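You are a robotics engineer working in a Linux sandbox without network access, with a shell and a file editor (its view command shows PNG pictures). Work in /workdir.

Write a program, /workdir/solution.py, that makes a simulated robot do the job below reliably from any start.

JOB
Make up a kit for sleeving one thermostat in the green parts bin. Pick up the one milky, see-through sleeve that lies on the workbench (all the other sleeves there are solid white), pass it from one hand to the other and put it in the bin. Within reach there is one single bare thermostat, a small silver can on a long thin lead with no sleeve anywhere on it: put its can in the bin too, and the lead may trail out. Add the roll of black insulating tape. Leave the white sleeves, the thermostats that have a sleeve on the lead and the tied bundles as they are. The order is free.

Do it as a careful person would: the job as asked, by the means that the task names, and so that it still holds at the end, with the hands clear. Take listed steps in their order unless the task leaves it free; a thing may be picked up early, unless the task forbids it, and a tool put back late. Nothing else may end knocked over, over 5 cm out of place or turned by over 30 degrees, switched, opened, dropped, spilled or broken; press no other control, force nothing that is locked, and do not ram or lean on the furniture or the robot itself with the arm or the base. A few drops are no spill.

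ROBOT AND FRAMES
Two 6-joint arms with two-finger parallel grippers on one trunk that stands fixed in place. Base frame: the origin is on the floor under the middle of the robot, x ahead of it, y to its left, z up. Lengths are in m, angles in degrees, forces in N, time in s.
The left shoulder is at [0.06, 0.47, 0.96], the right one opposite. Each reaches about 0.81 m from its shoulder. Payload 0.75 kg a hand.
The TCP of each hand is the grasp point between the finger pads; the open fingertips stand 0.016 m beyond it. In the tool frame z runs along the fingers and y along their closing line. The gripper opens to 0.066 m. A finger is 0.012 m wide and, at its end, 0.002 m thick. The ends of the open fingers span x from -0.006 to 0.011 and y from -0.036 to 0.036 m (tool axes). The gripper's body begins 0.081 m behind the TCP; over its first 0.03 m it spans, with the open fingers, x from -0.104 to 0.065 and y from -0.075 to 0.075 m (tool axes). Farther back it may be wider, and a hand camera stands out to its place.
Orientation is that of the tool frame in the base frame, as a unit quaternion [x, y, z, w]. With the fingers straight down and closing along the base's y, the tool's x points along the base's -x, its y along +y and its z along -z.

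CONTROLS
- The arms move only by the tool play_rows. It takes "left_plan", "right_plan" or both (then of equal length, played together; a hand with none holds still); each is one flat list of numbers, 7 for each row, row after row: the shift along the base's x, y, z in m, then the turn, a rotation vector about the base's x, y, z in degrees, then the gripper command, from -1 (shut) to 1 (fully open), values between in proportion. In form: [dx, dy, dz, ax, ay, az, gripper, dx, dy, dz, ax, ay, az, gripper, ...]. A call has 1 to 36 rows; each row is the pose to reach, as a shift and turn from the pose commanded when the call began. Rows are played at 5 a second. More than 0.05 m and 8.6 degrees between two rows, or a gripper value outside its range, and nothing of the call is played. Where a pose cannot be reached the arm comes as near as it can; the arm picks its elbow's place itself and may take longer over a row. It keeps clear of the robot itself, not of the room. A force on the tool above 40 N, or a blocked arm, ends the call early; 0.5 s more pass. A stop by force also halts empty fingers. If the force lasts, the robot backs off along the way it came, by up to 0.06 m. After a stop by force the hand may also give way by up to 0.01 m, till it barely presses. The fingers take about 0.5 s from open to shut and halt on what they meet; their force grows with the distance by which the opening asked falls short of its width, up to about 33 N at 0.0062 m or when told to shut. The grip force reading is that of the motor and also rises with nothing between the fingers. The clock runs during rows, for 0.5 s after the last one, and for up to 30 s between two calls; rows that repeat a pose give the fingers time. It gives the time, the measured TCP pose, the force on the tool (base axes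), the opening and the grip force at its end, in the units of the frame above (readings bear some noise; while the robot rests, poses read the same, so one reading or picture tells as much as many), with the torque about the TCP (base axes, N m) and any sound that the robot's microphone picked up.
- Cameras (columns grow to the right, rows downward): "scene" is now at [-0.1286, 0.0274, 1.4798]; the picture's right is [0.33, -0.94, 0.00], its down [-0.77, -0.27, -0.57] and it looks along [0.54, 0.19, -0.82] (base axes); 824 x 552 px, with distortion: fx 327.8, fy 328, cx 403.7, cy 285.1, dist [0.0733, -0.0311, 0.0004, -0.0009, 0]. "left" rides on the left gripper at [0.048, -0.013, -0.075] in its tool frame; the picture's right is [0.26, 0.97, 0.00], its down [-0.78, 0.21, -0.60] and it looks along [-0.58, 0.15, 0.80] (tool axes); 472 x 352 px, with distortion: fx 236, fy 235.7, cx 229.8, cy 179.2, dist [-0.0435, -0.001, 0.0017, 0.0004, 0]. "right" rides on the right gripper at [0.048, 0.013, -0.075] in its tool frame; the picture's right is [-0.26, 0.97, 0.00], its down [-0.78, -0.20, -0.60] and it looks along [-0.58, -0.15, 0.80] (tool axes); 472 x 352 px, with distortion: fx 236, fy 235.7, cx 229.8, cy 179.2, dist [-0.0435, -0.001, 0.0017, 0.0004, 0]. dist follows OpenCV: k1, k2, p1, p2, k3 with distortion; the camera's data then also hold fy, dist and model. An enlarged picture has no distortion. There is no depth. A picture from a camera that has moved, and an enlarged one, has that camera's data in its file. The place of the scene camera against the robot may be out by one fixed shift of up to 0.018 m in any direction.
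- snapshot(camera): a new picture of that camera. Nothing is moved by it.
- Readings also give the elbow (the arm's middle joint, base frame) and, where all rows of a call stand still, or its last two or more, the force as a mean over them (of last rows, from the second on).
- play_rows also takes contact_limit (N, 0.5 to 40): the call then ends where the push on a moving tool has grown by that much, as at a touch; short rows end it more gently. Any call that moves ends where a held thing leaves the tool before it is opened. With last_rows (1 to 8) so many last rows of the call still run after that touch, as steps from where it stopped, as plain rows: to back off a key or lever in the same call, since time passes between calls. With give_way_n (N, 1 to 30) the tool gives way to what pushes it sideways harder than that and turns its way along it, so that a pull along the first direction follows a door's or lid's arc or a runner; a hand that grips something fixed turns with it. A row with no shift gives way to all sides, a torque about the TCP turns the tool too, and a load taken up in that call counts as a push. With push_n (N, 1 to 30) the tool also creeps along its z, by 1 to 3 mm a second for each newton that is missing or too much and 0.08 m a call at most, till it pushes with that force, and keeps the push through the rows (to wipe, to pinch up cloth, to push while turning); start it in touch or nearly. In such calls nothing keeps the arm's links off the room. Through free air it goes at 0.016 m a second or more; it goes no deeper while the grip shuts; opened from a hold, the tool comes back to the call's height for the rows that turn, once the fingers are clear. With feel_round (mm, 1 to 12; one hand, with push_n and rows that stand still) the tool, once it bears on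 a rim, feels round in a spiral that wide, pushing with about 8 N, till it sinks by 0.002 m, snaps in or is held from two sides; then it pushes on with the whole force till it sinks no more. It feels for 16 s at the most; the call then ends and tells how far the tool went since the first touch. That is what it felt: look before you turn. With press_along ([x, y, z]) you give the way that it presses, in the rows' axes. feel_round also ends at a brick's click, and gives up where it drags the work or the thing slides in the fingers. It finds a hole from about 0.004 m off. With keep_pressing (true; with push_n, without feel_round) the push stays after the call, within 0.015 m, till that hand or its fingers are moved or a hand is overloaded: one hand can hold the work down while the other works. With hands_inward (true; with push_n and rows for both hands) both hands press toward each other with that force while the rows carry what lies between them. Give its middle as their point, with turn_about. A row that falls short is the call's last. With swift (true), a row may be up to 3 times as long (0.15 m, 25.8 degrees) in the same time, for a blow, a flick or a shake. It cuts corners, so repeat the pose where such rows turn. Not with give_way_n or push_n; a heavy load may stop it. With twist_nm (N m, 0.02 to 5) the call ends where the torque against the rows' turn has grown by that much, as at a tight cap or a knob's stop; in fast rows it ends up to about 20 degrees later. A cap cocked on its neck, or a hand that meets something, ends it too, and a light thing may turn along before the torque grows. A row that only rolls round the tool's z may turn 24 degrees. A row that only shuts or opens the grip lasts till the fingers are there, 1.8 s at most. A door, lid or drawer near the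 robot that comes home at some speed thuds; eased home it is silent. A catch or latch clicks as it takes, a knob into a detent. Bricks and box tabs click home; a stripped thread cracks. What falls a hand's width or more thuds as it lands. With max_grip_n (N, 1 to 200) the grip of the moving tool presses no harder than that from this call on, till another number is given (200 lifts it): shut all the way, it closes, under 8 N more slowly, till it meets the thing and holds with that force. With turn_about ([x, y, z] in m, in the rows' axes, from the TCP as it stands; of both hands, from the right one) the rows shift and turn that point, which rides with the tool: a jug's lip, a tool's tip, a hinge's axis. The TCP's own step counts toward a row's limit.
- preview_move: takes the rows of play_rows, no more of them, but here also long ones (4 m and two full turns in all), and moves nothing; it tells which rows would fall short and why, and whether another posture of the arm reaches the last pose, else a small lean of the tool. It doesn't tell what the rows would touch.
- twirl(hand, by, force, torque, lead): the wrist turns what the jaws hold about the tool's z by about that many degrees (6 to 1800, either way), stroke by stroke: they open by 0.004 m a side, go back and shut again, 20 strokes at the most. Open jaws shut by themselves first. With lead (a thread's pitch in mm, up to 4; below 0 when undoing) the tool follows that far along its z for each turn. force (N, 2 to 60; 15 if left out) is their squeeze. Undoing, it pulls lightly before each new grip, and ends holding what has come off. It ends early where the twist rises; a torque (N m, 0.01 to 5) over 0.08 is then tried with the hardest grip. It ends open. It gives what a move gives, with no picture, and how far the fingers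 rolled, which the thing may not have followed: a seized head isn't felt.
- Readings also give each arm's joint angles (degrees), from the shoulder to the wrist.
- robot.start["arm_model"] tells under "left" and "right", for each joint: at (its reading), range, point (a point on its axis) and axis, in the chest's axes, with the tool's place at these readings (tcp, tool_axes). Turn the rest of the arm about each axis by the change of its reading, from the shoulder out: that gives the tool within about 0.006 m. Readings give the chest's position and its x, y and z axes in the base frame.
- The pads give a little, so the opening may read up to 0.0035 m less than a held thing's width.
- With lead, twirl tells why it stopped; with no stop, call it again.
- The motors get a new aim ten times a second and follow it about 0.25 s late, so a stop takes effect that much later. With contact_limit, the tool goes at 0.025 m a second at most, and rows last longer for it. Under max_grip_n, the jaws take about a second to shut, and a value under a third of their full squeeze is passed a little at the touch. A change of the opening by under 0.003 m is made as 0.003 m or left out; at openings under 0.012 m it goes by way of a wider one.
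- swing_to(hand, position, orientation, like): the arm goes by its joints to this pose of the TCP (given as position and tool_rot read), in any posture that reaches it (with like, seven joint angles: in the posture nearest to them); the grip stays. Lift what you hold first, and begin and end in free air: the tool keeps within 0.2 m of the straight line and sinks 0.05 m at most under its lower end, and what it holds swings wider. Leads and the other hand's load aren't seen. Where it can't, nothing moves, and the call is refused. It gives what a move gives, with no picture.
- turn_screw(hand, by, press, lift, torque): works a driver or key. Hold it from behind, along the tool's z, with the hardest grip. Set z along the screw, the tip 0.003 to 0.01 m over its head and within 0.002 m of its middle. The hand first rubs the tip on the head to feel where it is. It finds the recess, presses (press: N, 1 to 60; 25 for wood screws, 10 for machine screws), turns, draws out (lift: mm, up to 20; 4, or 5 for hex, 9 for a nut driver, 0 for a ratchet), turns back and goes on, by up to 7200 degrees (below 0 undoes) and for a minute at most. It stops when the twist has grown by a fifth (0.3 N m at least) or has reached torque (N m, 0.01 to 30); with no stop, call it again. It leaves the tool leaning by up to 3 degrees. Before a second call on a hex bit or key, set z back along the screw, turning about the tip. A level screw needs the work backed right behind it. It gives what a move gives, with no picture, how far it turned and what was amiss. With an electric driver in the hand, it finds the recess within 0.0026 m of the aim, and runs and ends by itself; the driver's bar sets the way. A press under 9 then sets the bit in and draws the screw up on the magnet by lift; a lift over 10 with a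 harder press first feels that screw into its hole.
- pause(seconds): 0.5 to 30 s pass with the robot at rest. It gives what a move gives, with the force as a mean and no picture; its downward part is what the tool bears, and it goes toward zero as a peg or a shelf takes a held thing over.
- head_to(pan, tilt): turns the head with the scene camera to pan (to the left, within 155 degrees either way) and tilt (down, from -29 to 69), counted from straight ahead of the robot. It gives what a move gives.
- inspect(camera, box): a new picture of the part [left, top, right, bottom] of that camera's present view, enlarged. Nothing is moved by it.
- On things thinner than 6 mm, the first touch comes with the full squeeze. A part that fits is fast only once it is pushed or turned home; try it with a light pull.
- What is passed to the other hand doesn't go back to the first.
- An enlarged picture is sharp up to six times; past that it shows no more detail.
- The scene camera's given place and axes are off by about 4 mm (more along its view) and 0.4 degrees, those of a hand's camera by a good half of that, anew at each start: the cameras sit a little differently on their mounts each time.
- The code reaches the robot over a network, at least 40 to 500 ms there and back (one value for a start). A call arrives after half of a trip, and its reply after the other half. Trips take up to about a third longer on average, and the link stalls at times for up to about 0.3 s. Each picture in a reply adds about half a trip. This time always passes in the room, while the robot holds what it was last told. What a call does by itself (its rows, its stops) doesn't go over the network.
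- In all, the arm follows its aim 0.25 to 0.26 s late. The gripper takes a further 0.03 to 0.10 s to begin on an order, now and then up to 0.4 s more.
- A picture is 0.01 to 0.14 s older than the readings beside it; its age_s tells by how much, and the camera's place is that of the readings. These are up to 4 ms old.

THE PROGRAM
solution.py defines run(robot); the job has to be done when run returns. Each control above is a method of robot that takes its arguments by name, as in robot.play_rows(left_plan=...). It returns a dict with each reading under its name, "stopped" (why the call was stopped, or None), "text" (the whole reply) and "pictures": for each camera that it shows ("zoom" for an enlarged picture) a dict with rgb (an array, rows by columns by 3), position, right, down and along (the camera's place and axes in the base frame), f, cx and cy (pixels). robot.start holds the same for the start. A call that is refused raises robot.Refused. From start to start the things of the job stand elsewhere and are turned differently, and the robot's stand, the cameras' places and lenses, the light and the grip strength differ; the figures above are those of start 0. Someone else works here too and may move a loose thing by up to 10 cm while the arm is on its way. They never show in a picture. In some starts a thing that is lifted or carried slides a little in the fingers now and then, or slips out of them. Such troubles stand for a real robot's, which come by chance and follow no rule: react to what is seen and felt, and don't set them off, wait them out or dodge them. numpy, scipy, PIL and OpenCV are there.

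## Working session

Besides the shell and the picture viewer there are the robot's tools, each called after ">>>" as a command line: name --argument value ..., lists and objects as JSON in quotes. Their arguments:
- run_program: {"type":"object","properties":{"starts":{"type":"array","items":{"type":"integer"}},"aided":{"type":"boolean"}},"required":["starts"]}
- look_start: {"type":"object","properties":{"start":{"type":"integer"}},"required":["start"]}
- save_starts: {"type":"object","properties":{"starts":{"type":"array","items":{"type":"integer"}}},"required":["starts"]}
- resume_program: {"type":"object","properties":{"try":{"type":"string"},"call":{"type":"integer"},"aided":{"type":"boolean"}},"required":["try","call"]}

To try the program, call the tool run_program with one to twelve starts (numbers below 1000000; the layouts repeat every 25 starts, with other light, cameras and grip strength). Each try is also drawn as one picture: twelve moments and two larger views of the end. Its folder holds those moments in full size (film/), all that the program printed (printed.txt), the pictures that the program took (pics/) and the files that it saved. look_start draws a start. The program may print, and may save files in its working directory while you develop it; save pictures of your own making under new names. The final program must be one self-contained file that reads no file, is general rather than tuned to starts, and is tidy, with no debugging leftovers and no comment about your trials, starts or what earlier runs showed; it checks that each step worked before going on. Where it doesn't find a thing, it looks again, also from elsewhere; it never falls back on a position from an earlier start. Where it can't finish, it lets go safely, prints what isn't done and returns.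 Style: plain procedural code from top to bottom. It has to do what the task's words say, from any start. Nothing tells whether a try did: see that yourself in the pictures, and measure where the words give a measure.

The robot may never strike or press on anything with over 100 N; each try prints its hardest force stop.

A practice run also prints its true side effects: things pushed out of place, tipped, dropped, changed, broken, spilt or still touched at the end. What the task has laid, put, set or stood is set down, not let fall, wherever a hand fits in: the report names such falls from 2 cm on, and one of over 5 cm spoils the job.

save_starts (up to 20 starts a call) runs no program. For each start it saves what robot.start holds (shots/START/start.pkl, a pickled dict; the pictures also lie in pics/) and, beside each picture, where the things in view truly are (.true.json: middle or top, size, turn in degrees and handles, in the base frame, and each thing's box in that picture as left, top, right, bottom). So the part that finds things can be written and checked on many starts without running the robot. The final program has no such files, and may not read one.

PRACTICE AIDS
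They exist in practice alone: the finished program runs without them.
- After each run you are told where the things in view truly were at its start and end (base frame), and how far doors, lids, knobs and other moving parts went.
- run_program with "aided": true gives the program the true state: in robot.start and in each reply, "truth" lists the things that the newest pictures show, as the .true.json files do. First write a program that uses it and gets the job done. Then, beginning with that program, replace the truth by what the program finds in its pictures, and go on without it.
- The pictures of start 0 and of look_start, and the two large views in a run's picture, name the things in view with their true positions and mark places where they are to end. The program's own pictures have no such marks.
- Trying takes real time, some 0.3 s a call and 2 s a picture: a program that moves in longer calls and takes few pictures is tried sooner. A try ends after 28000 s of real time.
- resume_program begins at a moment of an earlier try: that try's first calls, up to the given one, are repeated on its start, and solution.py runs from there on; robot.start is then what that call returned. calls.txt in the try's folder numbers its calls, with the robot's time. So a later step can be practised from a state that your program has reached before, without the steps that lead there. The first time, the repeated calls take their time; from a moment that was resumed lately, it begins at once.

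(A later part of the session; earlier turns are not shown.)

```bash
cd /workdir && ls -la . src dev && wc -l src/*.py solution.py && cat build.py && cat dev/x2.py && cat dev/devhooks.py
```

```text
.:
total 100
drwxr-xr-x  9 agent agent  4096 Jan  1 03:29 .
drwxr-xr-x 22 root  root   4096 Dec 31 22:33 ..
-rw-r--r--  1 agent agent   470 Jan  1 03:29 build.py
drwxr-xr-x  2 agent agent  4096 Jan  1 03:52 dev
drwxr-xr-x  2 agent agent  4096 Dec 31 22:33 pics
drwxr-xr-x 18 agent agent  4096 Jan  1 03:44 runs
drwxr-xr-x 27 agent agent  4096 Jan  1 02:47 shots
-rw-r--r--  1 agent agent 60837 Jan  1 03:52 solution.py
drwxr-xr-x  2 agent agent  4096 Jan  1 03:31 src
drwxr-xr-x  3 agent agent  4096 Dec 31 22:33 start0
drwxr-xr-x  2 agent agent  4096 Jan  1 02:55 view

dev:
total 156
drwxr-xr-x 2 agent agent  4096 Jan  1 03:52 .
drwxr-xr-x 9 agent agent  4096 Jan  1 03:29 ..
-rw-r--r-- 1 agent agent  1669 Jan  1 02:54 base.py
-rw-r--r-- 1 agent agent  1847 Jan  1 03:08 ctl.py
-rw-r--r-- 1 agent agent  1349 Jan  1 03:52 devhooks.py
-rw-r--r-- 1 agent agent  1191 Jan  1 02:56 feas.py
-rw-r--r-- 1 agent agent  2411 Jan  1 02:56 geo.py
-rw-r--r-- 1 agent agent  1088 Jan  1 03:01 id1.py
-rw-r--r-- 1 agent agent   826 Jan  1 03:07 id2.py
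-rw-r--r-- 1 agent agent   345 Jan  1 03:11 id3.py
-rw-r--r-- 1 agent agent   956 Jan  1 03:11 id4.py
-rw-r--r-- 1 agent agent  1230 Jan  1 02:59 kin.py
-rw-r--r-- 1 agent agent   712 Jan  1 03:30 load.py
-rw-r--r-- 1 agent agent  1260 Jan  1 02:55 m1.py
-rw-r--r-- 1 agent agent  1176 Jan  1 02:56 m2.py
-rw-r--r-- 1 agent agent  1100 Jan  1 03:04 o1.py
-rw-r--r-- 1 agent agent  1151 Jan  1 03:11 o2.py
-rw-r--r-- 1 agent agent  1466 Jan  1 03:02 pnp.py
-rw-r--r-- 1 agent agent 32586 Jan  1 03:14 reg.pkl
-rw-r--r-- 1 agent agent   617 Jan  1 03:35 sheet.py
-rw-r--r-- 1 agent agent   804 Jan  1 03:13 t1.py
-rw-r--r-- 1 agent agent   780 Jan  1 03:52 t10.py
-rw-r--r-- 1 agent agent  1570 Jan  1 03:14 t2.py
-rw-r--r-- 1 agent agent  1002 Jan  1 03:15 t3.py
-rw-r--r-- 1 agent agent   464 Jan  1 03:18 t4.py
-rw-r--r-- 1 agent agent  1041 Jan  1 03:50 t5.py
-rw-r--r-- 1 agent agent   757 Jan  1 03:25 t6.py
-rw-r--r-- 1 agent agent   245 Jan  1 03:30 t7.py
-rw-r--r-- 1 agent agent  1022 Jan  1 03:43 t8.py
-rw-r--r-- 1 agent agent  1218 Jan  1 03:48 t9.py
-rw-r--r-- 1 agent agent  3016 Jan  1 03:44 x1.py
-rw-r--r-- 1 agent agent   755 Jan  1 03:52 x2.py

src:
total 80
drwxr-xr-x 2 agent agent  4096 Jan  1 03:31 .
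drwxr-xr-x 9 agent agent  4096 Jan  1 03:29 ..
-rw-r--r-- 1 agent agent  5215 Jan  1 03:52 a_head.py
-rw-r--r-- 1 agent agent 10242 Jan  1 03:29 b_pics.py
-rw-r--r-- 1 agent agent  5758 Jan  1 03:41 c_match.py
-rw-r--r-- 1 agent agent 10255 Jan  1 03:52 d_find.py
-rw-r--r-- 1 agent agent  6242 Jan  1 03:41 e_arm.py
-rw-r--r-- 1 agent agent 12117 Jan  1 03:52 f_plan.py
-rw-r--r-- 1 agent agent  8902 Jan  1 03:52 g_steps.py
   118 src/a_head.py
   216 src/b_pics.py
   117 src/c_match.py
   185 src/d_find.py
   126 src/e_arm.py
   240 src/f_plan.py
   188 src/g_steps.py
  1239 solution.py
  2429 total
import glob,sys,re
final='final' in sys.argv
parts=[open(f).read() for f in sorted(glob.glob('src/[a-y]_*.py'))]
main=[a for a in sys.argv[1:] if a.endswith('.py')] or ['src/z_run.py']
text=''.join(parts)+('' if final else '\n\n'+open('dev/devhooks.py').read())+open(main[0]).read()
if final: text=''.join(l for l in text.splitlines(True) if '# DEV' not in l)
open('solution.py','w').write(text)
compile(text,'solution.py','exec'); print(len(text.splitlines()),'lines')


def new_job(robot):
    job = {"robot": robot, "reading": robot.start, "overview": None, "chart": None, "contents": []}
    for hand in SIDE:
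        job[hand] = {"grip": 1.0, "error": np.zeros(12), "doubt": np.diag(FIRST_DOUBT ** 2), "load": np.zeros((0, 3))}
        take_bearings(job, hand)
    return job

def run(robot):
    job = new_job(robot)
    survey(job)
    for hand in ("right", "left"):
        calibrate(job, hand)
        if hand == "right": park(job, [hand])
    for f in (fetch_sleeve, fetch_tape, fetch_thermostat):
        ok = f(job)
        print(f.__name__, ok, job["reading"]["clock"]); note("==", f.__name__, ok)
        if not ok: break
        survey(job)
        peek(job, job["chart"]["bin"][0], "end_" + f.__name__, 1500)
import pickle, time
NOTES = open("notes.txt", "w")
VIEWS = []
def note(*items):
    def fmt(x):
        if isinstance(x, np.ndarray): return np.array2string(x, precision=3 if np.abs(x).max() < 1.0 else 1, suppress_small=True, max_line_width=200)
        if isinstance(x, (float, np.floating)): return "%.4g" % x
        return str(x)
    print(*[fmt(x) for x in items], file=NOTES, flush=True)
def keep_view(job, hand, placed):
    tool, v = placed
    ch = job["chart"]
    im = v["rgb"][..., ::-1].astype("u1").copy(); im[~v["usable"], 0] = 110
    for u in project(v, cell_place(ch["cells"][::3], BENCH + .0015)): cv2.circle(im, tuple(int(n) for n in u.round()), 0, (0, 0, 255))
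    P = BIN_HULL[0] @ ch["bin"][1].T + ch["bin"][0]
    for a, b, _, _ in BIN_HULL[1]:
        for u in project(v, np.linspace(P[a], P[b], 30)): cv2.circle(im, tuple(int(n) for n in u.round()), 0, (0, 255, 255))
    VIEWS.append(hand)
    cv2.imwrite("look%02d.jpg" % len(VIEWS), im)
    note("   -> look%02d" % len(VIEWS), tool[0])
def peek(job, point, name, focal=1700):
    v = zoom_on(job, np.asarray(point), focal)
    cv2.imwrite(name + ".jpg", v["rgb"][..., ::-1].astype("u1"))
def keep_raw(job, hand, name):
    VIEWS.append(hand)
    cv2.imwrite("look%02d_%s.jpg" % (len(VIEWS), name), job["robot"].snapshot(camera=hand)["pictures"][hand]["rgb"][..., ::-1])
```

```bash
cd /workdir && cat src/a_head.py src/b_pics.py src/c_match.py
```

```text
"""Make up a sleeving kit in the green parts bin: milky sleeve, bare thermostat, tape.

The head camera gives a map of the bench. Each hand camera is matched to that map,
which tells where the fingers truly are. Things are taken so that they hang below
the fingertips, because the gripper's body is too wide to go deep into the bin.
"""
import cv2
import numpy as np
from scipy.optimize import differential_evolution, least_squares
from scipy.spatial import ConvexHull, cKDTree
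from scipy.spatial.transform import Rotation

# The room and the parts (m).
BENCH = 0.78
BIN_LENGTH, BIN_WIDTH, BIN_HEIGHT, BIN_FRONT, BIN_FLOOR = 0.235, 0.15, 0.125, 0.066, 0.004
TAPE_OUTER, TAPE_CORE, TAPE_INNER, TAPE_HEIGHT = 0.031, 0.019, 0.016, 0.019
SLEEVE_LENGTH, SLEEVE_RADIUS, SLEEVE_BOW = 0.099, 0.0025, 0.006
CAN_SIZE = np.array([0.009, 0.03, 0.018])

# The map: a top view whose first cell is its far left corner.
CELL = 0.001
MAP_CORNER = np.array([1.0, 0.55])
MAP_SHAPE = (700, 900)

# The robot.
SIDE = {"left": -1, "right": 1}
SHOULDER = {"left": np.array([0.06, 0.47, 0.96]), "right": np.array([0.06, -0.47, 0.96])}
UPPER_ARM, FOREARM, HAND = np.array([0.06, 0.0, 0.3]), 0.3, 0.1998
TIP = 0.016
FULL_OPENING = 0.066
DOWN = np.diag([-1.0, 1.0, -1.0])
WRIST_TO_TOOL = np.array([[0.0, 0, 1], [0, 1, 0], [-1, 0, 0]])
UP = np.array([0.0, 0.0, 1.0])
WRIST_REACH = 0.592
JOINTS_LOW = np.array([-170, -95, 8, -100, 20, -165])
JOINTS_HIGH = np.array([170, 65, 170, 100, 120, 165])
PARKED = {"left": np.array([0.25, 0.46, 1.1]), "right": np.array([0.25, -0.44, 1.1])}

# Finger openings (m): to go round each thing, and by how much more to let go.
SLEEVE_OPENING, PASS_OPENING, TAPE_OPENING, CAN_OPENING, RELEASE = 0.02, 0.04, 0.035, 0.05, 0.01

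# Bounds for poses in the bin: the place in its frame, and the leans ahead and to the left.
PLACINGS = [(-0.1, 0.06), (-0.05, 0.05), (0.01, 0.13), (0, 60), (-35, 35)]
# Planned poses are of use where their cost is under this; a grasp is begun from so far back (m).
FEASIBLE, HOVER = 0.2, 0.08

# How far a hand may be from where it is read: six joint offsets, a shift and a turn.
FIRST_DOUBT = np.array([1, 1, 1, 3, 3, 3, 0.012, 0.012, 0.007, 0.7, 0.7, 0.7])
DOUBT_PER_LOOK = np.array([0.1, 0.1, 0.1, 0.3, 0.3, 0.3, 0.002, 0.002, 0.0015, 0.5, 0.5, 0.5])


# ---------------------------------------------------------------- geometry

def turn(vector):
    """Rotation matrix (or matrices) of a rotation vector in degrees."""
    return Rotation.from_rotvec(vector, degrees=True).as_matrix()


def turn_vector(matrix):
    return Rotation.from_matrix(matrix).as_rotvec(degrees=True)


def unit(vector):
    return vector / np.maximum(np.linalg.norm(vector, axis=-1, keepdims=True), 1e-12)


def corners(xs, ys, zs):
    return [[x, y, z] for x in xs for y in ys for z in zs]


def nudged(pose, change, pivot=None):
    """A pose (place, axes) shifted by change[:3] and turned by change[3:], about itself or a pivot."""
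    rotation, pivot = turn(change[3:]), pose[0] if pivot is None else pivot
    return pivot + change[:3] + rotation @ (pose[0] - pivot), rotation @ pose[1]


def change_between(pose, other):
    return np.concatenate([other[0] - pose[0], turn_vector(other[1] @ pose[1].T)])


def forward(hand, joints):
    """Tool pose for six joint angles."""
    side = SIDE[hand]
    waist, shoulder, elbow, roll, pitch, spin = joints
    axes = turn([0, 0, side * waist]) @ turn([0, shoulder, 0])
    place = SHOULDER[hand] + axes @ UPPER_ARM
    axes = axes @ turn([0, elbow - 90, 0])
    place = place + FOREARM * axes[:, 0]
    axes = axes @ turn([side * roll, 0, 0]) @ turn([0, pitch, 0]) @ turn([side * spin, 0, 0])
    return place + HAND * axes[:, 0], axes @ WRIST_TO_TOOL


def inverse(hand, place, axes):
    """Elbow-up joint angles for one tool pose or a stack of them."""
    wrist = place - HAND * axes[..., 2] - SHOULDER[hand]
    waist = np.arctan2(wrist[..., 1], wrist[..., 0])
    out, rise = np.hypot(wrist[..., 0], wrist[..., 1]), wrist[..., 2]
    span, upper = np.hypot(out, rise), np.linalg.norm(UPPER_ARM)
    lift = np.arctan2(rise, out) + np.arccos(
        np.clip((upper ** 2 + span ** 2 - FOREARM ** 2) / (2 * upper * span), -1, 1))
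    slope = -np.arctan2(rise - upper * np.sin(lift), out - upper * np.cos(lift))
    shoulder = np.pi / 2 - lift - np.arctan2(UPPER_ARM[0], UPPER_ARM[2])
    forearm = Rotation.from_euler("ZY", np.stack([waist, slope], -1)).as_matrix()
    bend = np.swapaxes(forearm, -1, -2) @ axes @ WRIST_TO_TOOL.T
    roll = np.arctan2(bend[..., 1, 0], -bend[..., 2, 0])
    pitch = np.arccos(np.clip(bend[..., 0, 0], -1, 1))
    spin = np.arctan2(bend[..., 0, 1], bend[..., 0, 2])
    side = SIDE[hand]
    return np.degrees(np.stack([side * waist, shoulder, slope + np.pi / 2 - shoulder,
                                side * roll, pitch, side * spin], -1))


def finger_corners(opening, side):
    inner = opening / 2
    return np.array(corners([-0.004, 0.008], [side * inner, side * (inner + 0.003)], [TIP])
                    + corners([-0.028, 0.028], [side * (inner + 0.002), side * (inner + 0.028)], [-0.048])
                    + corners([-0.021, 0.021], [side * (inner + 0.002), side * (inner + 0.028)], [-0.077]))


# ---------------------------------------------------------------- pictures

def as_view(picture):
    """A picture with its camera's data in the form that is used here."""
    axes = np.column_stack([picture["right"], picture["down"], picture["along"]])
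    return {"rgb": np.asarray(picture["rgb"], np.float32),
            "place": np.array(picture["position"], float),
            "axes": Rotation.from_matrix(axes).as_matrix(),
            "focal": np.array([picture["f"], picture.get("fy", picture["f"])], float),
            "centre": np.array([picture["cx"], picture["cy"]], float),
            "dist": np.array(picture.get("dist", np.zeros(5)), float)}


def project(view, points):
    """Pixels of points; those far outside the field of view get -1000."""
    local = (np.asarray(points) - view["place"]) @ view["axes"]
    depth = np.maximum(local[..., 2], 1e-4)
    x, y = local[..., 0] / depth, local[..., 1] / depth
    k1, k2, p1, p2, k3 = view["dist"]
    square = np.minimum(x * x + y * y, 3.0)
    radial = 1 + square * (k1 + square * (k2 + square * k3))
    pixels = np.stack([x * radial + 2 * p1 * x * y + p2 * (square + 2 * x * x),
                       y * radial + 2 * p2 * x * y + p1 * (square + 2 * y * y)], -1)
    return np.where(square[..., None] < 3.0, pixels * view["focal"] + view["centre"], -1000.0)


def rays(view, pixels):
    """Unit rays through pixels, in the camera's own axes."""
    if len(pixels) == 0:
        return np.zeros((0, 3))
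    flat = (np.asarray(pixels, float) - view["centre"]) / view["focal"]
    flat = cv2.undistortPoints(flat.reshape(-1, 1, 2), np.eye(3), view["dist"]).reshape(-1, 2)
    return unit(np.column_stack([flat, np.ones(len(flat))]))


def sample(image, pixels):
    """Image values at pixels given as (column, row); zero outside."""
    pixels = np.asarray(pixels, np.float32)
    grid = pixels.reshape(-1, 1, 2) if pixels.ndim != 3 else pixels
    values = cv2.remap(image, grid[..., 0], grid[..., 1], cv2.INTER_LINEAR)
    return values.reshape(pixels.shape[:-1] + image.shape[2:])


def blur(image, sigma):
    return cv2.GaussianBlur(image.astype(np.float32), (0, 0), sigma)


def disc(size):
    return cv2.getStructuringElement(cv2.MORPH_ELLIPSE, (size, size))


def grow(mask, size):
    return cv2.dilate(mask.astype(np.uint8), disc(size)) > 0


def cell_place(cells, height):
    """Places in the room of map cells given as (column, row)."""
    flat = MAP_CORNER - np.asarray(cells)[..., ::-1] * CELL
    return np.concatenate([flat, np.full(flat.shape[:-1] + (1,), height)], -1)


def place_cell(points):
    return ((MAP_CORNER - np.asarray(points)[..., :2]) / CELL)[..., ::-1]


def stitch(tiles):
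    """Join enlarged pictures of one camera pose into one, with their exposures matched."""
    focal = tiles[0]["focal"]
    low = np.min([-t["centre"] / t["focal"] for t in tiles], 0) * focal
    high = np.max([(t["rgb"].shape[1::-1] - t["centre"]) / t["focal"] for t in tiles], 0) * focal
    size = tuple(int(n) for n in np.ceil(high - low))
    total, weight = np.zeros(size[::-1] + (3,), np.float32), np.zeros(size[::-1], np.float32)
    for tile in tiles:
        scale = focal / tile["focal"]
        matrix = np.column_stack([np.diag(scale), -low - scale * tile["centre"]])
        inside = np.pad(np.ones(np.subtract(tile["rgb"].shape[:2], 4), np.uint8), 2)
        share = cv2.warpAffine(cv2.distanceTransform(inside, cv2.DIST_L1, 3), matrix, size)
        glare = np.clip(tile["rgb"].min(2, keepdims=True) - 245, 0, 10) / 10
        rgb = cv2.warpAffine(tile["rgb"] * (1 + 0.2 * glare), matrix, size, flags=cv2.INTER_CUBIC)
        both = (share > 1) & (weight > 1) & (rgb.min(2) > 40) & (rgb.max(2) < 200)
        if both.sum() > 200:
            rgb *= np.median(total[both] / weight[both, None] / rgb[both], 0)
        total += rgb * share[..., None]
        weight += share
    return dict(tiles[0], rgb=total / np.maximum(weight, 1e-6)[..., None], centre=-low, usable=weight > 0)


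def green_share(rgb):
    """How much greener than red and blue a colour is, as a share of its green."""
    return (rgb[..., 1] - np.maximum(rgb[..., 0], rgb[..., 2])) / (rgb[..., 1] + 8)


def top_view(view, height):
    """The picture laid onto a level plane, and the cells in which it is of use."""
    cells = np.stack(np.meshgrid(np.arange(MAP_SHAPE[1]), np.arange(MAP_SHAPE[0])), -1)
    points = cell_place(cells, height)
    pixels = project(view, points)
    reach = np.linalg.norm(points - view["place"], axis=-1)
    footprint = reach ** 2 / max(view["place"][2] - height, 1e-3) / view["focal"][0]
    usable = (sample(view["usable"].astype(np.float32), pixels) > 0.99) & (footprint < 0.003)
    return sample(blur(view["rgb"], 0.6), pixels), usable


def relief(view):
    """Top view as brightness over that of the bare bench nearby, and where it holds."""
    rgb, usable = top_view(view, BENCH + 0.0015)
    usable &= ~grow(green_share(blur(rgb, 1)) > 0.22, 5)
    grey = rgb.mean(2)
    if usable.sum() < 500:
        return np.zeros_like(grey), usable
    spread = blur(grey * usable, 8) / np.maximum(blur(usable, 8), 1e-3)
    filled = np.where(usable, grey, spread)
    plain = cv2.medianBlur(np.clip(filled, 0, 255).astype(np.uint8), 31)
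    plain = np.clip(blur(plain, 3), 0.6 * np.median(grey[usable]), 1.35 * np.median(grey[usable]))
    return np.where(usable, grey / np.maximum(plain, 1) - 1, 0).astype(np.float32), usable


def centre_lines(bright, usable, sigma):
    """Cells on the middle of thin bright things, and the normals there."""
    smooth = blur(np.maximum(bright, 0), sigma)
    d_row, d_col = np.gradient(smooth)
    row_row, row_col = np.gradient(d_row)
    col_col = np.gradient(d_col, axis=1)
    mean, split = (row_row + col_col) / 2, np.hypot((col_col - row_row) / 2, row_col)
    across, along = mean - split, mean + split
    rows, cols = np.nonzero((across * sigma ** 2 < -0.06) & (np.abs(along) < -0.4 * across)
                            & ~grow(~usable, 7))
    angle = np.arctan2(2 * row_col[rows, cols], (col_col - row_row)[rows, cols]) / 2 + np.pi / 2
    normals = np.column_stack([np.cos(angle), np.sin(angle)])
    offset = -(d_col[rows, cols] * normals[:, 0] + d_row[rows, cols] * normals[:, 1]) / across[rows, cols]
    on_line = np.abs(offset) < 0.55
    return (np.column_stack([cols, rows]) + offset[:, None] * normals)[on_line], normals[on_line]


# ---------------------------------------------------------------- the bin

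def bin_outline_rays(view):
    """Rays through the outline of the bin's green."""
    rgb = blur(view["rgb"], 0.8)
    share = green_share(rgb)
    green = cv2.morphologyEx(((share > 0.25) & view["usable"]).astype(np.uint8), cv2.MORPH_OPEN, disc(3))
    green = cv2.morphologyEx(green, cv2.MORPH_CLOSE, disc(5))
    outlines = cv2.findContours(green, cv2.RETR_EXTERNAL, cv2.CHAIN_APPROX_NONE)[0]
    areas = [cv2.contourArea(outline) for outline in outlines]
    outlines = [o[:, 0] for o, area in zip(outlines, areas) if area > max(0.2 * max(areas), 300)]
    if not outlines:
        return np.zeros((0, 3))
    pixels = np.vstack(outlines)
    pixels = pixels[~grow(np.pad(~view["usable"], 1, constant_values=True), 13)[pixels[:, 1] + 1, pixels[:, 0] + 1]]
    pixels = pixels[::max(1, len(pixels) // 300)]
    if len(pixels) == 0:
        return np.zeros((0, 3))
    d_row, d_col = np.gradient(blur(green, 2))
    outward = -unit(np.column_stack([d_col[pixels[:, 1], pixels[:, 0]], d_row[pixels[:, 1], pixels[:, 0]]]))
    steps = np.arange(-4, 4.1, 0.5)
    excess = rgb[..., 1] - (rgb[..., 0] + rgb[..., 2]) / 2
    profile = sample(excess, pixels[:, None] + steps[:, None] * outward[:, None])
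    fall = np.maximum(-np.diff(profile, axis=1), 0) ** 3 + 1e-6
    offset = fall @ (steps[1:] - 0.25) / fall.sum(1)
    return rays(view, pixels + offset[:, None] * outward)


def bin_hull():
    """Corners, edges and the faces beside each edge of the bin's outside, in its own frame."""
    points = []
    for height, inset in ((0.001, 0.002), (BIN_HEIGHT, 0.0)):
        x, y = BIN_LENGTH / 2 - inset, BIN_WIDTH / 2 - inset
        points += corners([-x, x], [0.004 - y, y - 0.004], [height]) + corners([0.004 - x, x - 0.004], [-y, y], [height])
    points = np.array(points)
    hull = ConvexHull(points)
    edges = [(*np.delete(face, k), i, j) for i, face in enumerate(hull.simplices)
             for k, j in enumerate(hull.neighbors[i])
             if i < j and hull.equations[i, :3] @ hull.equations[j, :3] < 0.99999]
    return points, np.array(edges), hull.equations


BIN_HULL = bin_hull()


def outline_miss(eye, directions, bin_pose):
    """Angle (rad) by which rays from the eye pass outside the bin's outline."""
    points, edges, faces = BIN_HULL
    eye = (eye - bin_pose[0]) @ bin_pose[1]
    seen = faces[:, :3] @ eye + faces[:, 3] > 0
    edges = edges[seen[edges[:, 2]] != seen[edges[:, 3]]]
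    if len(edges) == 0:
        return np.full(len(directions), -1.0)
    normals = unit(np.cross(points[edges[:, 0]] - eye, points[edges[:, 1]] - eye))
    normals *= np.sign(normals @ (eye - points.mean(0)))[:, None]
    return (directions @ bin_pose[1] @ normals.T).max(1)


def find_bin(view, lift=None):
    """The bin's pose, and the lift by which the camera is higher than told; None if it isn't seen."""
    directions = bin_outline_rays(view) @ view["axes"].T
    if len(directions) < 100:
        return None
    middle = directions.mean(0)
    guess = view["place"] + middle * (BENCH + BIN_HEIGHT / 2 - view["place"][2]) / middle[2]
    usual, leeway = (0.0, 0.02) if lift is None else (lift, 0.00002)

    def pose_of(x):
        return np.array([x[0], x[1], BENCH]), turn([0, 0, x[2]])

    def misses(x):
        eye = view["place"] + (usual + x[3] * leeway) * UP
        return np.append(outline_miss(eye, directions, pose_of(x)) * 1000, x[3])

    scale = [0.01, 0.01, 3, 0.5]
    fits = [least_squares(misses, [guess[0], guess[1], yaw, 0], loss="soft_l1", x_scale=scale)
            for yaw in (-45, 0, 45)]
    best = least_squares(misses, min(fits, key=lambda fit: fit.cost).x, loss="cauchy", x_scale=scale).x
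    if np.mean(np.abs(misses(best)) < 2) < 0.55:
        return None
    return pose_of(best), usual + best[3] * leeway

# ---------------------------------------------------------------- matching a hand's picture to the map

def clear_of_fingers(view, tool, opening):
    """Pixels of a hand's picture that its own fingers don't cover."""
    covered = np.zeros(view["rgb"].shape[:2], np.uint8)
    for side in (-1, 1):
        points = finger_corners(opening, side)
        for part in (points[:8], points[4:]):
            local = (part @ tool[1].T + tool[0] - view["place"]) @ view["axes"]
            pixels = local[:, :2] / np.maximum(local[:, 2:], 0.004) * view["focal"] + view["centre"]
            cv2.fillConvexPoly(covered, cv2.convexHull(pixels.astype(np.int32)), 1)
    return ~grow(covered, 19)


def bulky(bright, usable):
    """Cells of things that are too broad to be a lead or a sleeve."""
    odd = ((np.abs(blur(bright, 0.7)) > 0.22) & usable).astype(np.uint8)
    return cv2.morphologyEx(cv2.morphologyEx(odd, cv2.MORPH_CLOSE, disc(3)), cv2.MORPH_OPEN, disc(13)) > 0


def flat_lines(bright, usable):
    """Centre lines of the leads and sleeves that lie flat on the bench."""
    cells, normals = centre_lines(bright, usable, 1.8)
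    keep = sample((~grow(bulky(bright, usable), 13)).astype(np.float32), cells) > 0.5 if len(cells) else []
    return cells[keep], normals[keep]


def on_plane(place, directions, height):
    """Where rays from a place meet a level plane."""
    down = np.minimum(directions[..., 2:], -0.02)
    return place + directions * (height - place[..., 2:]) / down


def match_to_map(view, pivot, chart, doubt):
    """Find the change of the camera's pose that lays its picture on the map.

    The change is a shift and a turn about the pivot, and doubt is its covariance. Returns the
    change, the doubt that is left, and which points of the lines and of the bin's outline fit.
    """
    height = BENCH + 0.0015
    cells, normals = flat_lines(*relief(view))
    pick = slice(None, None, max(1, len(cells) // 400))
    cells, normals = cells[pick], normals[pick]
    points = cell_place(cells, height)
    line_rays = unit(points - view["place"]) @ view["axes"]
    reach = np.linalg.norm(points - view["place"], axis=1)
    slack = 0.5 + 1.5 * reach ** 2 / (view["place"][2] - height) / view["focal"][0] / CELL
    rim_rays = bin_outline_rays(view)
    pose = view["place"], view["axes"]
    root = np.linalg.cholesky(doubt)

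    def line_cells(guess):
        place, axes = nudged(pose, root @ guess, pivot)
        return place_cell(on_plane(place, line_rays @ axes.T, height))

    def rim_misses(guess):
        place, axes = nudged(pose, root @ guess, pivot)
        return outline_miss(place, rim_rays @ axes.T, chart["bin"]) * view["focal"][0] / 1.5

    def pair(guess):
        found = line_cells(guess)
        nearest = chart["tree"].query(np.column_stack([found, heading_code(normals)]))[1]
        return nearest, np.linalg.norm(found - chart["cells"][nearest], axis=1)

    def misses(guess, nearest, paired):
        across = np.sum((line_cells(guess) - chart["cells"][nearest]) * chart["normals"][nearest], 1)
        return np.concatenate([(across / slack)[paired], rim_misses(guess)])

    def refine(guess):
        for gate in (10, 6, 3, 2):
            nearest, gap = pair(guess)
            paired = gap < gate * slack
            for _ in range(2):
                miss = misses(guess, nearest, paired)
                slope = np.column_stack([misses(guess + step, nearest, paired) - miss
                                         for step in np.eye(6) * 0.01]) * 100
                weight = 0.1 / (1 + (3 * miss / gate) ** 2) ** 2
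                left = np.linalg.inv(slope.T @ (slope * weight[:, None]) + np.eye(6))
                guess = guess - left @ (slope.T @ (weight * miss) + guess)
        lines, rim = pair(guess)[1] / slack, np.abs(rim_misses(guess))
        merit = np.exp(-np.concatenate([lines, rim]) ** 2 / 4).sum() - 3 * guess @ guess
        return merit, root @ guess, root @ left @ root.T, lines < 2, rim < 2

    starts = [np.zeros(6)]
    if len(line_rays) > 20:
        trials = np.random.default_rng(0).normal(size=(6000, 6))
        changes = trials @ root.T
        rotations = turn(changes[:, 3:])
        places = pivot + changes[:, :3] + rotations @ (pose[0] - pivot)
        some = slice(None, None, max(1, len(line_rays) // 100))
        found = on_plane(places[:, None], line_rays[some] @ np.swapaxes(rotations @ pose[1], 1, 2), height)
        closeness = sample(chart["closeness"], place_cell(found)) @ (1 / slack[some])
        starts += list(trials[np.argsort(-closeness)[:12]])
    return max((refine(start) for start in starts), key=lambda result: result[0])[1:]


def heading_code(normals):
    """Two numbers that are alike for lines that run alike."""
    return 5 * np.column_stack([normals[:, 0] ** 2 - normals[:, 1] ** 2, 2 * normals[:, 0] * normals[:, 1]])


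def make_chart(view, lift=None):
    """The map of the bench from the head camera's picture; None if the bin isn't in it."""
    found = find_bin(view, lift)
    if found is None:
        return None
    view = dict(view, place=view["place"] + found[1] * UP)
    bright, usable = relief(view)
    cells, normals = flat_lines(bright, usable)
    drawn = np.ones(MAP_SHAPE, np.uint8)
    drawn[cells[:, 1].round().astype(int), cells[:, 0].round().astype(int)] = 0
    heights = np.where(bulky(bright, usable), 0.02, np.where(bright > 0.3, 0.005, 0.0))
    return {"view": view, "bin": found[0], "lift": found[1], "bright": bright, "usable": usable,
            "cells": cells, "normals": normals, "heights": heights.astype(np.float32),
            "tree": cKDTree(np.column_stack([cells, heading_code(normals)])),
            "closeness": np.exp(-cv2.distanceTransform(drawn, cv2.DIST_L2, 3) / 4)}
```

```bash
cd /workdir && cat src/d_find.py src/e_arm.py
```

```text
# ---------------------------------------------------------------- finding the things

def circle(count):
    angles = np.linspace(0, 2 * np.pi, count, endpoint=False)
    return np.column_stack([np.cos(angles), np.sin(angles)])


def find_tape(view, floor=BENCH):
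    """The middle of the roll's top, told by its tan core in a black ring; None if it isn't seen."""
    rgb, usable = top_view(view, floor + TAPE_HEIGHT)
    shade = np.log(rgb.mean(2) + 8)
    warmth = np.log((rgb[..., 0] + 8) / (rgb[..., 2] + 8))
    radius = np.hypot(*np.mgrid[-32:33, -32:33]) * CELL
    core = (np.abs(radius - TAPE_CORE + 0.0015) < 0.0015).astype(np.float32)
    roll = (np.abs(radius - TAPE_CORE - 0.006) < 0.004).astype(np.float32)
    kernel = core / core.sum() - roll / roll.sum()
    score = np.minimum(cv2.filter2D(shade, -1, kernel), 3 * cv2.filter2D(warmth, -1, kernel))
    spokes, steps = circle(48), np.arange(13, 25.1, 0.5)
    for _ in range(4):
        middle = np.array(np.unravel_index(np.argmax(score), score.shape)[::-1], float)
        cv2.circle(score, tuple(int(n) for n in middle), 15, 0, -1)
        cells = middle + steps[:, None] * spokes[:, None]
        profile = sample(blur(rgb.mean(2), 0.6), cells)
        fall = np.maximum(profile[:, :-2] - profile[:, 2:], 0) ** 4 + 1e-6
        edge = middle + (fall @ steps[1:-1] / fall.sum(1))[:, None] * spokes
        good = ((sample(usable.astype(np.float32), cells).min(1) > 0.99)
                & (profile.max(1) > 1.5 * profile[:, -4:].mean(1)))
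        if good.sum() < 24:
            continue
        fit = least_squares(lambda x: np.linalg.norm(edge[good] - x[:2], axis=1) - x[2],
                            [*middle, TAPE_CORE / CELL], loss="cauchy", f_scale=0.5)
        if np.sum(np.abs(fit.fun) < 1) >= 24 and abs(fit.x[2] * CELL - TAPE_CORE) < 0.0025:
            return cell_place(fit.x[:2], floor + TAPE_HEIGHT)
    return None


def cross_section(bright, cells, normals):
    """Peak brightness and width (m) of the lines at these cells, and whether bare bench flanks them."""
    profile = sample(bright, cells[:, None] + np.arange(-6, 6.1, 0.25)[:, None] * normals[:, None])
    peak = profile[:, 20:29].max(1)
    above = profile > 0.4 * peak[:, None]
    count = np.cumprod(above[:, 24:], 1).sum(1) + np.cumprod(above[:, 23::-1], 1).sum(1)
    return peak, count * CELL / 4, profile[:, [0, -1]].max(1) < 0.25 * peak


def find_sleeve(chart):
    """Points along the milky sleeve: as broad as the white ones, but dimmer. None if it isn't seen."""
    cells, normals = chart["cells"], chart["normals"]
    peak, width, free = cross_section(chart["bright"], cells, normals)
    broad = free & (peak > 0.3) & (width > 0.0033) & (width < 0.007)
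    shade = sample(top_view(chart["view"], BENCH + SLEEVE_RADIUS)[0].mean(2), cells)
    if broad.sum() < 50:
        return None
    milky = broad & (shade < 0.76 * np.percentile(shade[broad], 60))
    if milky.sum() < 40:
        return None
    cells, normals = np.vstack([cells[milky]] * 2), np.vstack([normals[milky], -normals[milky]])
    along = np.linspace(-1, 1, 41)[:, None]
    tangents = normals[:, ::-1] * [1, -1]
    arcs = cells[:, None] + (along * SLEEVE_LENGTH / 2 * tangents[:, None]
                             + along ** 2 * SLEEVE_BOW * normals[:, None]) / CELL
    gaps = cKDTree(cells).query(arcs)[0]
    best = np.argmax(np.exp(-gaps ** 2 / 8).sum(1))
    if np.mean(gaps[best] < 2.5) < 0.55:
        return None
    local = (cells - cells[best]) @ np.column_stack([tangents[best], normals[best]]) * CELL
    local = local[cKDTree(arcs[best]).query(cells)[0] < 4]
    lengthwise = along * SLEEVE_LENGTH / 2
    sideways = np.polyval(np.polyfit(local[:, 0], local[:, 1], 2), lengthwise)
    return cell_place(cells[best] + (lengthwise * tangents[best] + sideways * normals[best]) / CELL,
                      BENCH + SLEEVE_RADIUS)


def follow(bright, tree, normals, start, heading):
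    """The line cells met on the way from a start, going straight through crossings."""
    cells, path = tree.data, [start]
    while len(path) < 250:
        near = np.array(tree.query_ball_point(cells[path[-1]], 25))
        offsets = cells[near] - cells[path[-1]]
        ahead, aside = offsets @ heading, np.abs(offsets @ [heading[1], -heading[0]])
        askew = np.abs(normals[near] @ heading)
        between = sample(bright, cells[path[-1]] + np.linspace(0, 1, 12)[:, None] * offsets[:, None])
        fits = (ahead > 2) & (aside < 1.2 + 0.3 * ahead) & (askew < 0.55) & (np.sort(between)[:, 2] > 0.15)
        if not fits.any():
            break
        path.append(near[np.argmin(np.where(fits, ahead + 3 * aside + 10 * askew, np.inf))])
        tangent = normals[path[-1], ::-1] * [1, -1]
        heading = unit(heading + 0.7 * tangent * np.sign(tangent @ heading))


def resample(points, step):
    """Points at even steps along a path."""
    way = np.concatenate([[0], np.cumsum(np.linalg.norm(np.diff(points, axis=0), axis=1))])
    return np.column_stack([np.interp(np.arange(0, way[-1] + 1e-9, step), way, column) for column in points.T])


def fit_can(view, middle, heading, leeway):
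    """Fit the can's box to a picture's edges, near a middle and a level heading of its lead.

    Returns the share of the box's edges that show, its middle, and its axes (lead, across, up).
    """
    shade = np.log(blur(view["rgb"].mean(2), 0.9) + 10)
    slopes = np.dstack(np.gradient(shade)[::-1])
    signs = np.array([(a, b) for a in (-1, 1) for b in (-1, 1)])
    best = 0.0, None, None
    for size in (CAN_SIZE, CAN_SIZE[[0, 2, 1]]):
        for spread, swings in ((leeway, np.arange(-24, 25, 8)), (0.002, np.arange(-6, 7, 2))):
            if spread == leeway:
                centre, axes = np.array([*middle[:2], BENCH + size[2] / 2]), np.column_stack([heading, np.cross(UP, heading), UP])
            steps = np.linspace(-spread, spread, 2 * int(spread / 0.0012) + 3)
            centres = centre + np.array(corners(steps, steps, [0]))
            results = []
            for turned in turn(np.outer(swings, UP)) @ axes:
                eye = (view["place"] - centre) @ turned
                ends = []
                for along in range(3):
                    others = [axis for axis in range(3) if axis != along]
                    for sign in signs[np.any(signs * eye[others] > size[others] / 2, 1)]:
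                        ends.append(np.insert(np.tile(sign, (5, 1)).astype(float), along, np.linspace(-0.7, 0.7, 5), 1))
                pixels = project(view, centres[:, None, None] + (np.array(ends) * size / 2) @ turned.T)
                tangents = unit(pixels[:, :, -1:] - pixels[:, :, :1])
                slope = sample(slopes, pixels.reshape(len(centres), -1, 2)).reshape(pixels.shape)
                across = np.abs(slope[..., 0] * tangents[..., 1] - slope[..., 1] * tangents[..., 0])
                strength = np.maximum(across - np.abs(np.sum(slope * tangents, -1)), 0)
                shares = np.mean(strength / (strength + 0.025), (1, 2))
                results.append((shares.max(), centres[shares.argmax()], turned))
            share, centre, axes = max(results, key=lambda result: result[0])
        if share > best[0]:
            best = share, centre, axes, size
    return best


def find_thermostat(chart):
    """The bare thermostat's can (middle, axes, size) and the first part of its lead; None if it isn't seen."""
    bright, view = chart["bright"], chart["view"]
    cells, normals = centre_lines(bright, chart["usable"], 1.2)
    if len(cells) == 0:
        return None
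    peak, width, free = cross_section(bright, cells, normals)
    thin = free & (peak > 0.3) & (width < 0.0034)
    sleeved = free & (width > 0.0038)
    tree = cKDTree(cells)
    smooth = blur(bright, 0.8)
    marked = ((np.hypot(*np.gradient(smooth)) > 0.04) | (np.abs(smooth) > 0.15)).astype(np.float32)
    block = np.array(corners(range(8, 20, 2), (-8, -6, 6, 8), [0]), float)[:, :2]
    best, best_score, visited = None, 90.0, np.zeros(len(cells), bool)
    for seed in np.flatnonzero(thin):
        if visited[seed]:
            continue
        tangent = normals[seed, ::-1] * [1, -1]
        chain = np.concatenate([follow(bright, tree, normals, seed, -tangent)[::-1],
                                follow(bright, tree, normals, seed, tangent)[1:]])
        visited[np.concatenate(tree.query_ball_point(cells[chain], 2.5)).astype(int)] = True
        for ends in (chain[thin[chain]], chain[thin[chain]][::-1]):
            if len(ends) < 8 or np.linalg.norm(cells[ends[0]] - cells[ends[4]]) > 30:
                continue
            outward = unit(cells[ends[0]] - cells[ends[4]])
            ahead = sample(marked, cells[ends[0]] + block @ [outward, [outward[1], -outward[0]]]).mean()
            around = sample(marked, cells[ends[0]] + 12 * outward + 30 * circle(40)).mean()
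            if ahead < 0.6 or around > 0.45:
                continue
            path = follow(bright, tree, normals, ends[0], -outward)
            lead = cell_place(resample(cells[path], 1.0), BENCH)
            covered = np.convolve(sleeved[path], np.ones(10)).max() >= 8
            if covered or len(lead) < 120 or thin[path].mean() < 0.5:
                continue
            heading = unit(lead[15] - lead[0])
            start = lead[0] + (view["place"] - lead[0]) * CAN_SIZE[2] / 2 / (view["place"][2] - BENCH)
            share, *can = fit_can(view, start - 0.01 * heading, heading, 0.012)
            score = min(len(lead), 250) * thin[path].mean() * (share - around / 2)
            note(lead[0], 'ahead %.2f around %.2f' % (ahead, around), len(lead), 'thin %.2f share %.2f score %.0f' % (thin[path].mean(), share, score))  # DEV
            if share > 0.4 and score > best_score:
                best, best_score = (*can, lead), score
    return best


def line_evidence(view, points):
    """How much each point looks like part of a bright line in a hand's picture (0 to 1), and if it is in sight."""
    grey = view["rgb"].mean(2)
    ridge = blur(grey, 1.0) / (cv2.medianBlur(grey.astype(np.uint8), 31) + 5.0) - 1
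    pixels = project(view, points)
    return np.clip(sample(ridge, pixels) / 0.6, 0, 1), sample(view["usable"].astype(np.float32), pixels) > 0.99


# ---------------------------------------------------------------- moving the arms

def read_pose(job, hand):
    reading = job["reading"]
    return np.array(reading[hand + "_position"]), Rotation.from_quat(reading[hand + "_tool_rot"]).as_matrix()


def opening_of(job, hand):
    return job["reading"][hand + "_opening"]


def true_pose(hand, error, joints):
    """Where on the map the tool is when its joints read so."""
    return nudged(forward(hand, joints + error[:6]), error[6:])


def tool_now(job, hand):
    return true_pose(hand, job[hand]["error"], inverse(hand, *read_pose(job, hand)))


def joints_for(job, hand, place, axes):
    """The joint readings at which the tool has this pose on the map."""
    error = job[hand]["error"]
    return inverse(hand, place - error[6:9], turn(-error[9:]) @ axes) - error[:6]


def command_for(hand, joints, way):
    """The pose to command so that the soft joints, moving this way, come to rest at these angles."""
    place, axes = forward(hand, joints)
    out = np.linalg.norm((place - HAND * axes[:, 2] - SHOULDER[hand])[:2]) / 0.55
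    friction = np.array([0.15, 0.47 + 0.7 * out, 0.4, 0.12, 0.2, 0.17])
    sag = np.array([0, 1.72 * out, 0.28, 0, 0.15 * np.hypot(axes[0, 2], axes[1, 2]), 0])
    return forward(hand, joints + way * friction - sag)


def take_bearings(job, hand):
    """Start the arm's bookkeeping afresh from where it rests."""
    joints = inverse(hand, *read_pose(job, hand))
    job[hand].update(joints=joints, way=np.zeros(6), trim=np.zeros(6), command=command_for(hand, joints, np.zeros(6)))


def track_through(hand, stops, step):
    """Joint angles at small steps (m, and as many times 200 degrees) through these stops."""
    track = []
    for start, end in zip(stops, stops[1:]):
        poses = [forward(hand, joints) for joints in np.linspace(start, end, 9)]
        longest = max(max(np.linalg.norm(b[0] - a[0]), np.linalg.norm(turn_vector(b[1] @ a[1].T)) / 200)
                      for a, b in zip(poses, poses[1:]))
        track += list(np.linspace(start, end, int(8 * longest / step) + 2)[1:])
    return track


def move(job, routes, step=0.022, touching=False):
    """Take each hand through its list of joint angles and let it settle; False if it was stopped."""
    tracks = {hand: track_through(hand, [job[hand]["joints"], *route], step) for hand, route in routes.items()}
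    count = max(len(track) for track in tracks.values()) + 3
    for first in range(0, count, 36):
        plans = {}
        for hand, track in tracks.items():
            arm, rows = job[hand], []
            origin = arm["command"]
            for row in range(first, min(first + 36, count)):
                joints = track[min(row, len(track) - 1)]
                change = joints - arm["joints"]
                arm.update(joints=joints, way=np.where(np.abs(change) > 0.03, np.sign(change), arm["way"]))
                change = change_between(arm["command"], nudged(command_for(hand, joints, arm["way"]), arm["trim"]))
                size = max(1, np.linalg.norm(change[:3]) / 0.045, np.linalg.norm(change[3:]) / 8)
                arm["command"] = nudged(arm["command"], change / size)
                rows += [*change_between(origin, arm["command"]), arm["grip"]]
            plans[hand + "_plan"] = [float(value) for value in rows]
        job["reading"] = job["robot"].play_rows(**plans)
        if job["reading"]["stopped"]:
            print("STOPPED", job["reading"]["stopped"], job["reading"]["clock"])  # DEV
            for hand in tracks:
                take_bearings(job, hand)
            return False
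    for hand in tracks:
        wanted, got = forward(hand, job[hand]["joints"]), read_pose(job, hand)
        note("move", hand, job["reading"]["clock"], (got[0] - wanted[0]) * 1000, turn_vector(got[1] @ wanted[1].T), opening_of(job, hand), touching)  # DEV
        if not touching:
            job[hand]["trim"] += 0.6 * change_between(got, wanted)
    return True


def move_to(job, hand, *poses, step=0.022, touching=False):
    return move(job, {hand: [joints_for(job, hand, *pose) for pose in poses]}, step, touching)


def set_grip(job, hand, opening):
    """Open or shut the fingers, and give the opening that they come to."""
    job[hand]["grip"] = float(np.clip(2 * opening / FULL_OPENING - 1, -1, 1))
    job["reading"] = job["robot"].play_rows(**{hand + "_plan": ([0.0] * 6 + [job[hand]["grip"]]) * 3})
    note("grip", hand, job["reading"]["clock"], opening, opening_of(job, hand), job["reading"][hand + "_grip_force"], job["reading"]["stopped"])  # DEV
    return opening_of(job, hand)


def look(job, hand):
    """Take the hand's picture and correct the hand's place by it. Returns the view, placed on the map."""
    arm = job[hand]
    given = as_view(job["robot"].snapshot(camera=hand)["pictures"][hand])
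    read = read_pose(job, hand)
    joints = inverse(hand, *read)

    def placed():
        tool = true_pose(hand, arm["error"], joints)
        rotation = tool[1] @ read[1].T
        view = dict(given, place=tool[0] + rotation @ (given["place"] - read[0]), axes=rotation @ given["axes"])
        return tool, dict(view, usable=clear_of_fingers(view, tool, opening_of(job, hand)))

    tool, view = placed()
    slope = np.column_stack([change_between(tool, true_pose(hand, arm["error"] + step, joints))
                             for step in np.eye(12) * 0.001]) * 1000
    arm["doubt"] = arm["doubt"] + np.diag(DOUBT_PER_LOOK ** 2)
    doubt = slope @ arm["doubt"] @ slope.T
    change, doubt_left, lines, rim = match_to_map(view, tool[0], job["chart"], doubt)
    matched = lines.sum() + rim.sum() > max(60, 0.5 * (len(lines) + len(rim)))
    if matched:
        gain = arm["doubt"] @ slope.T @ np.linalg.inv(doubt)
        arm["error"] = arm["error"] + gain @ change
        arm["error"][6:] += change_between(true_pose(hand, arm["error"], joints), nudged(tool, change))
        arm["doubt"] = arm["doubt"] - gain @ (doubt - doubt_left) @ gain.T
    note("look", hand, matched, change[:3] * 1000, change[3:], np.sqrt(np.diag(doubt_left))[:3] * 1000, f"{lines.sum()}/{len(lines)} {rim.sum()}/{len(rim)}")  # DEV
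    keep_view(job, hand, placed())  # DEV
    return dict(placed()[1], matched=matched, rim=rim)
```

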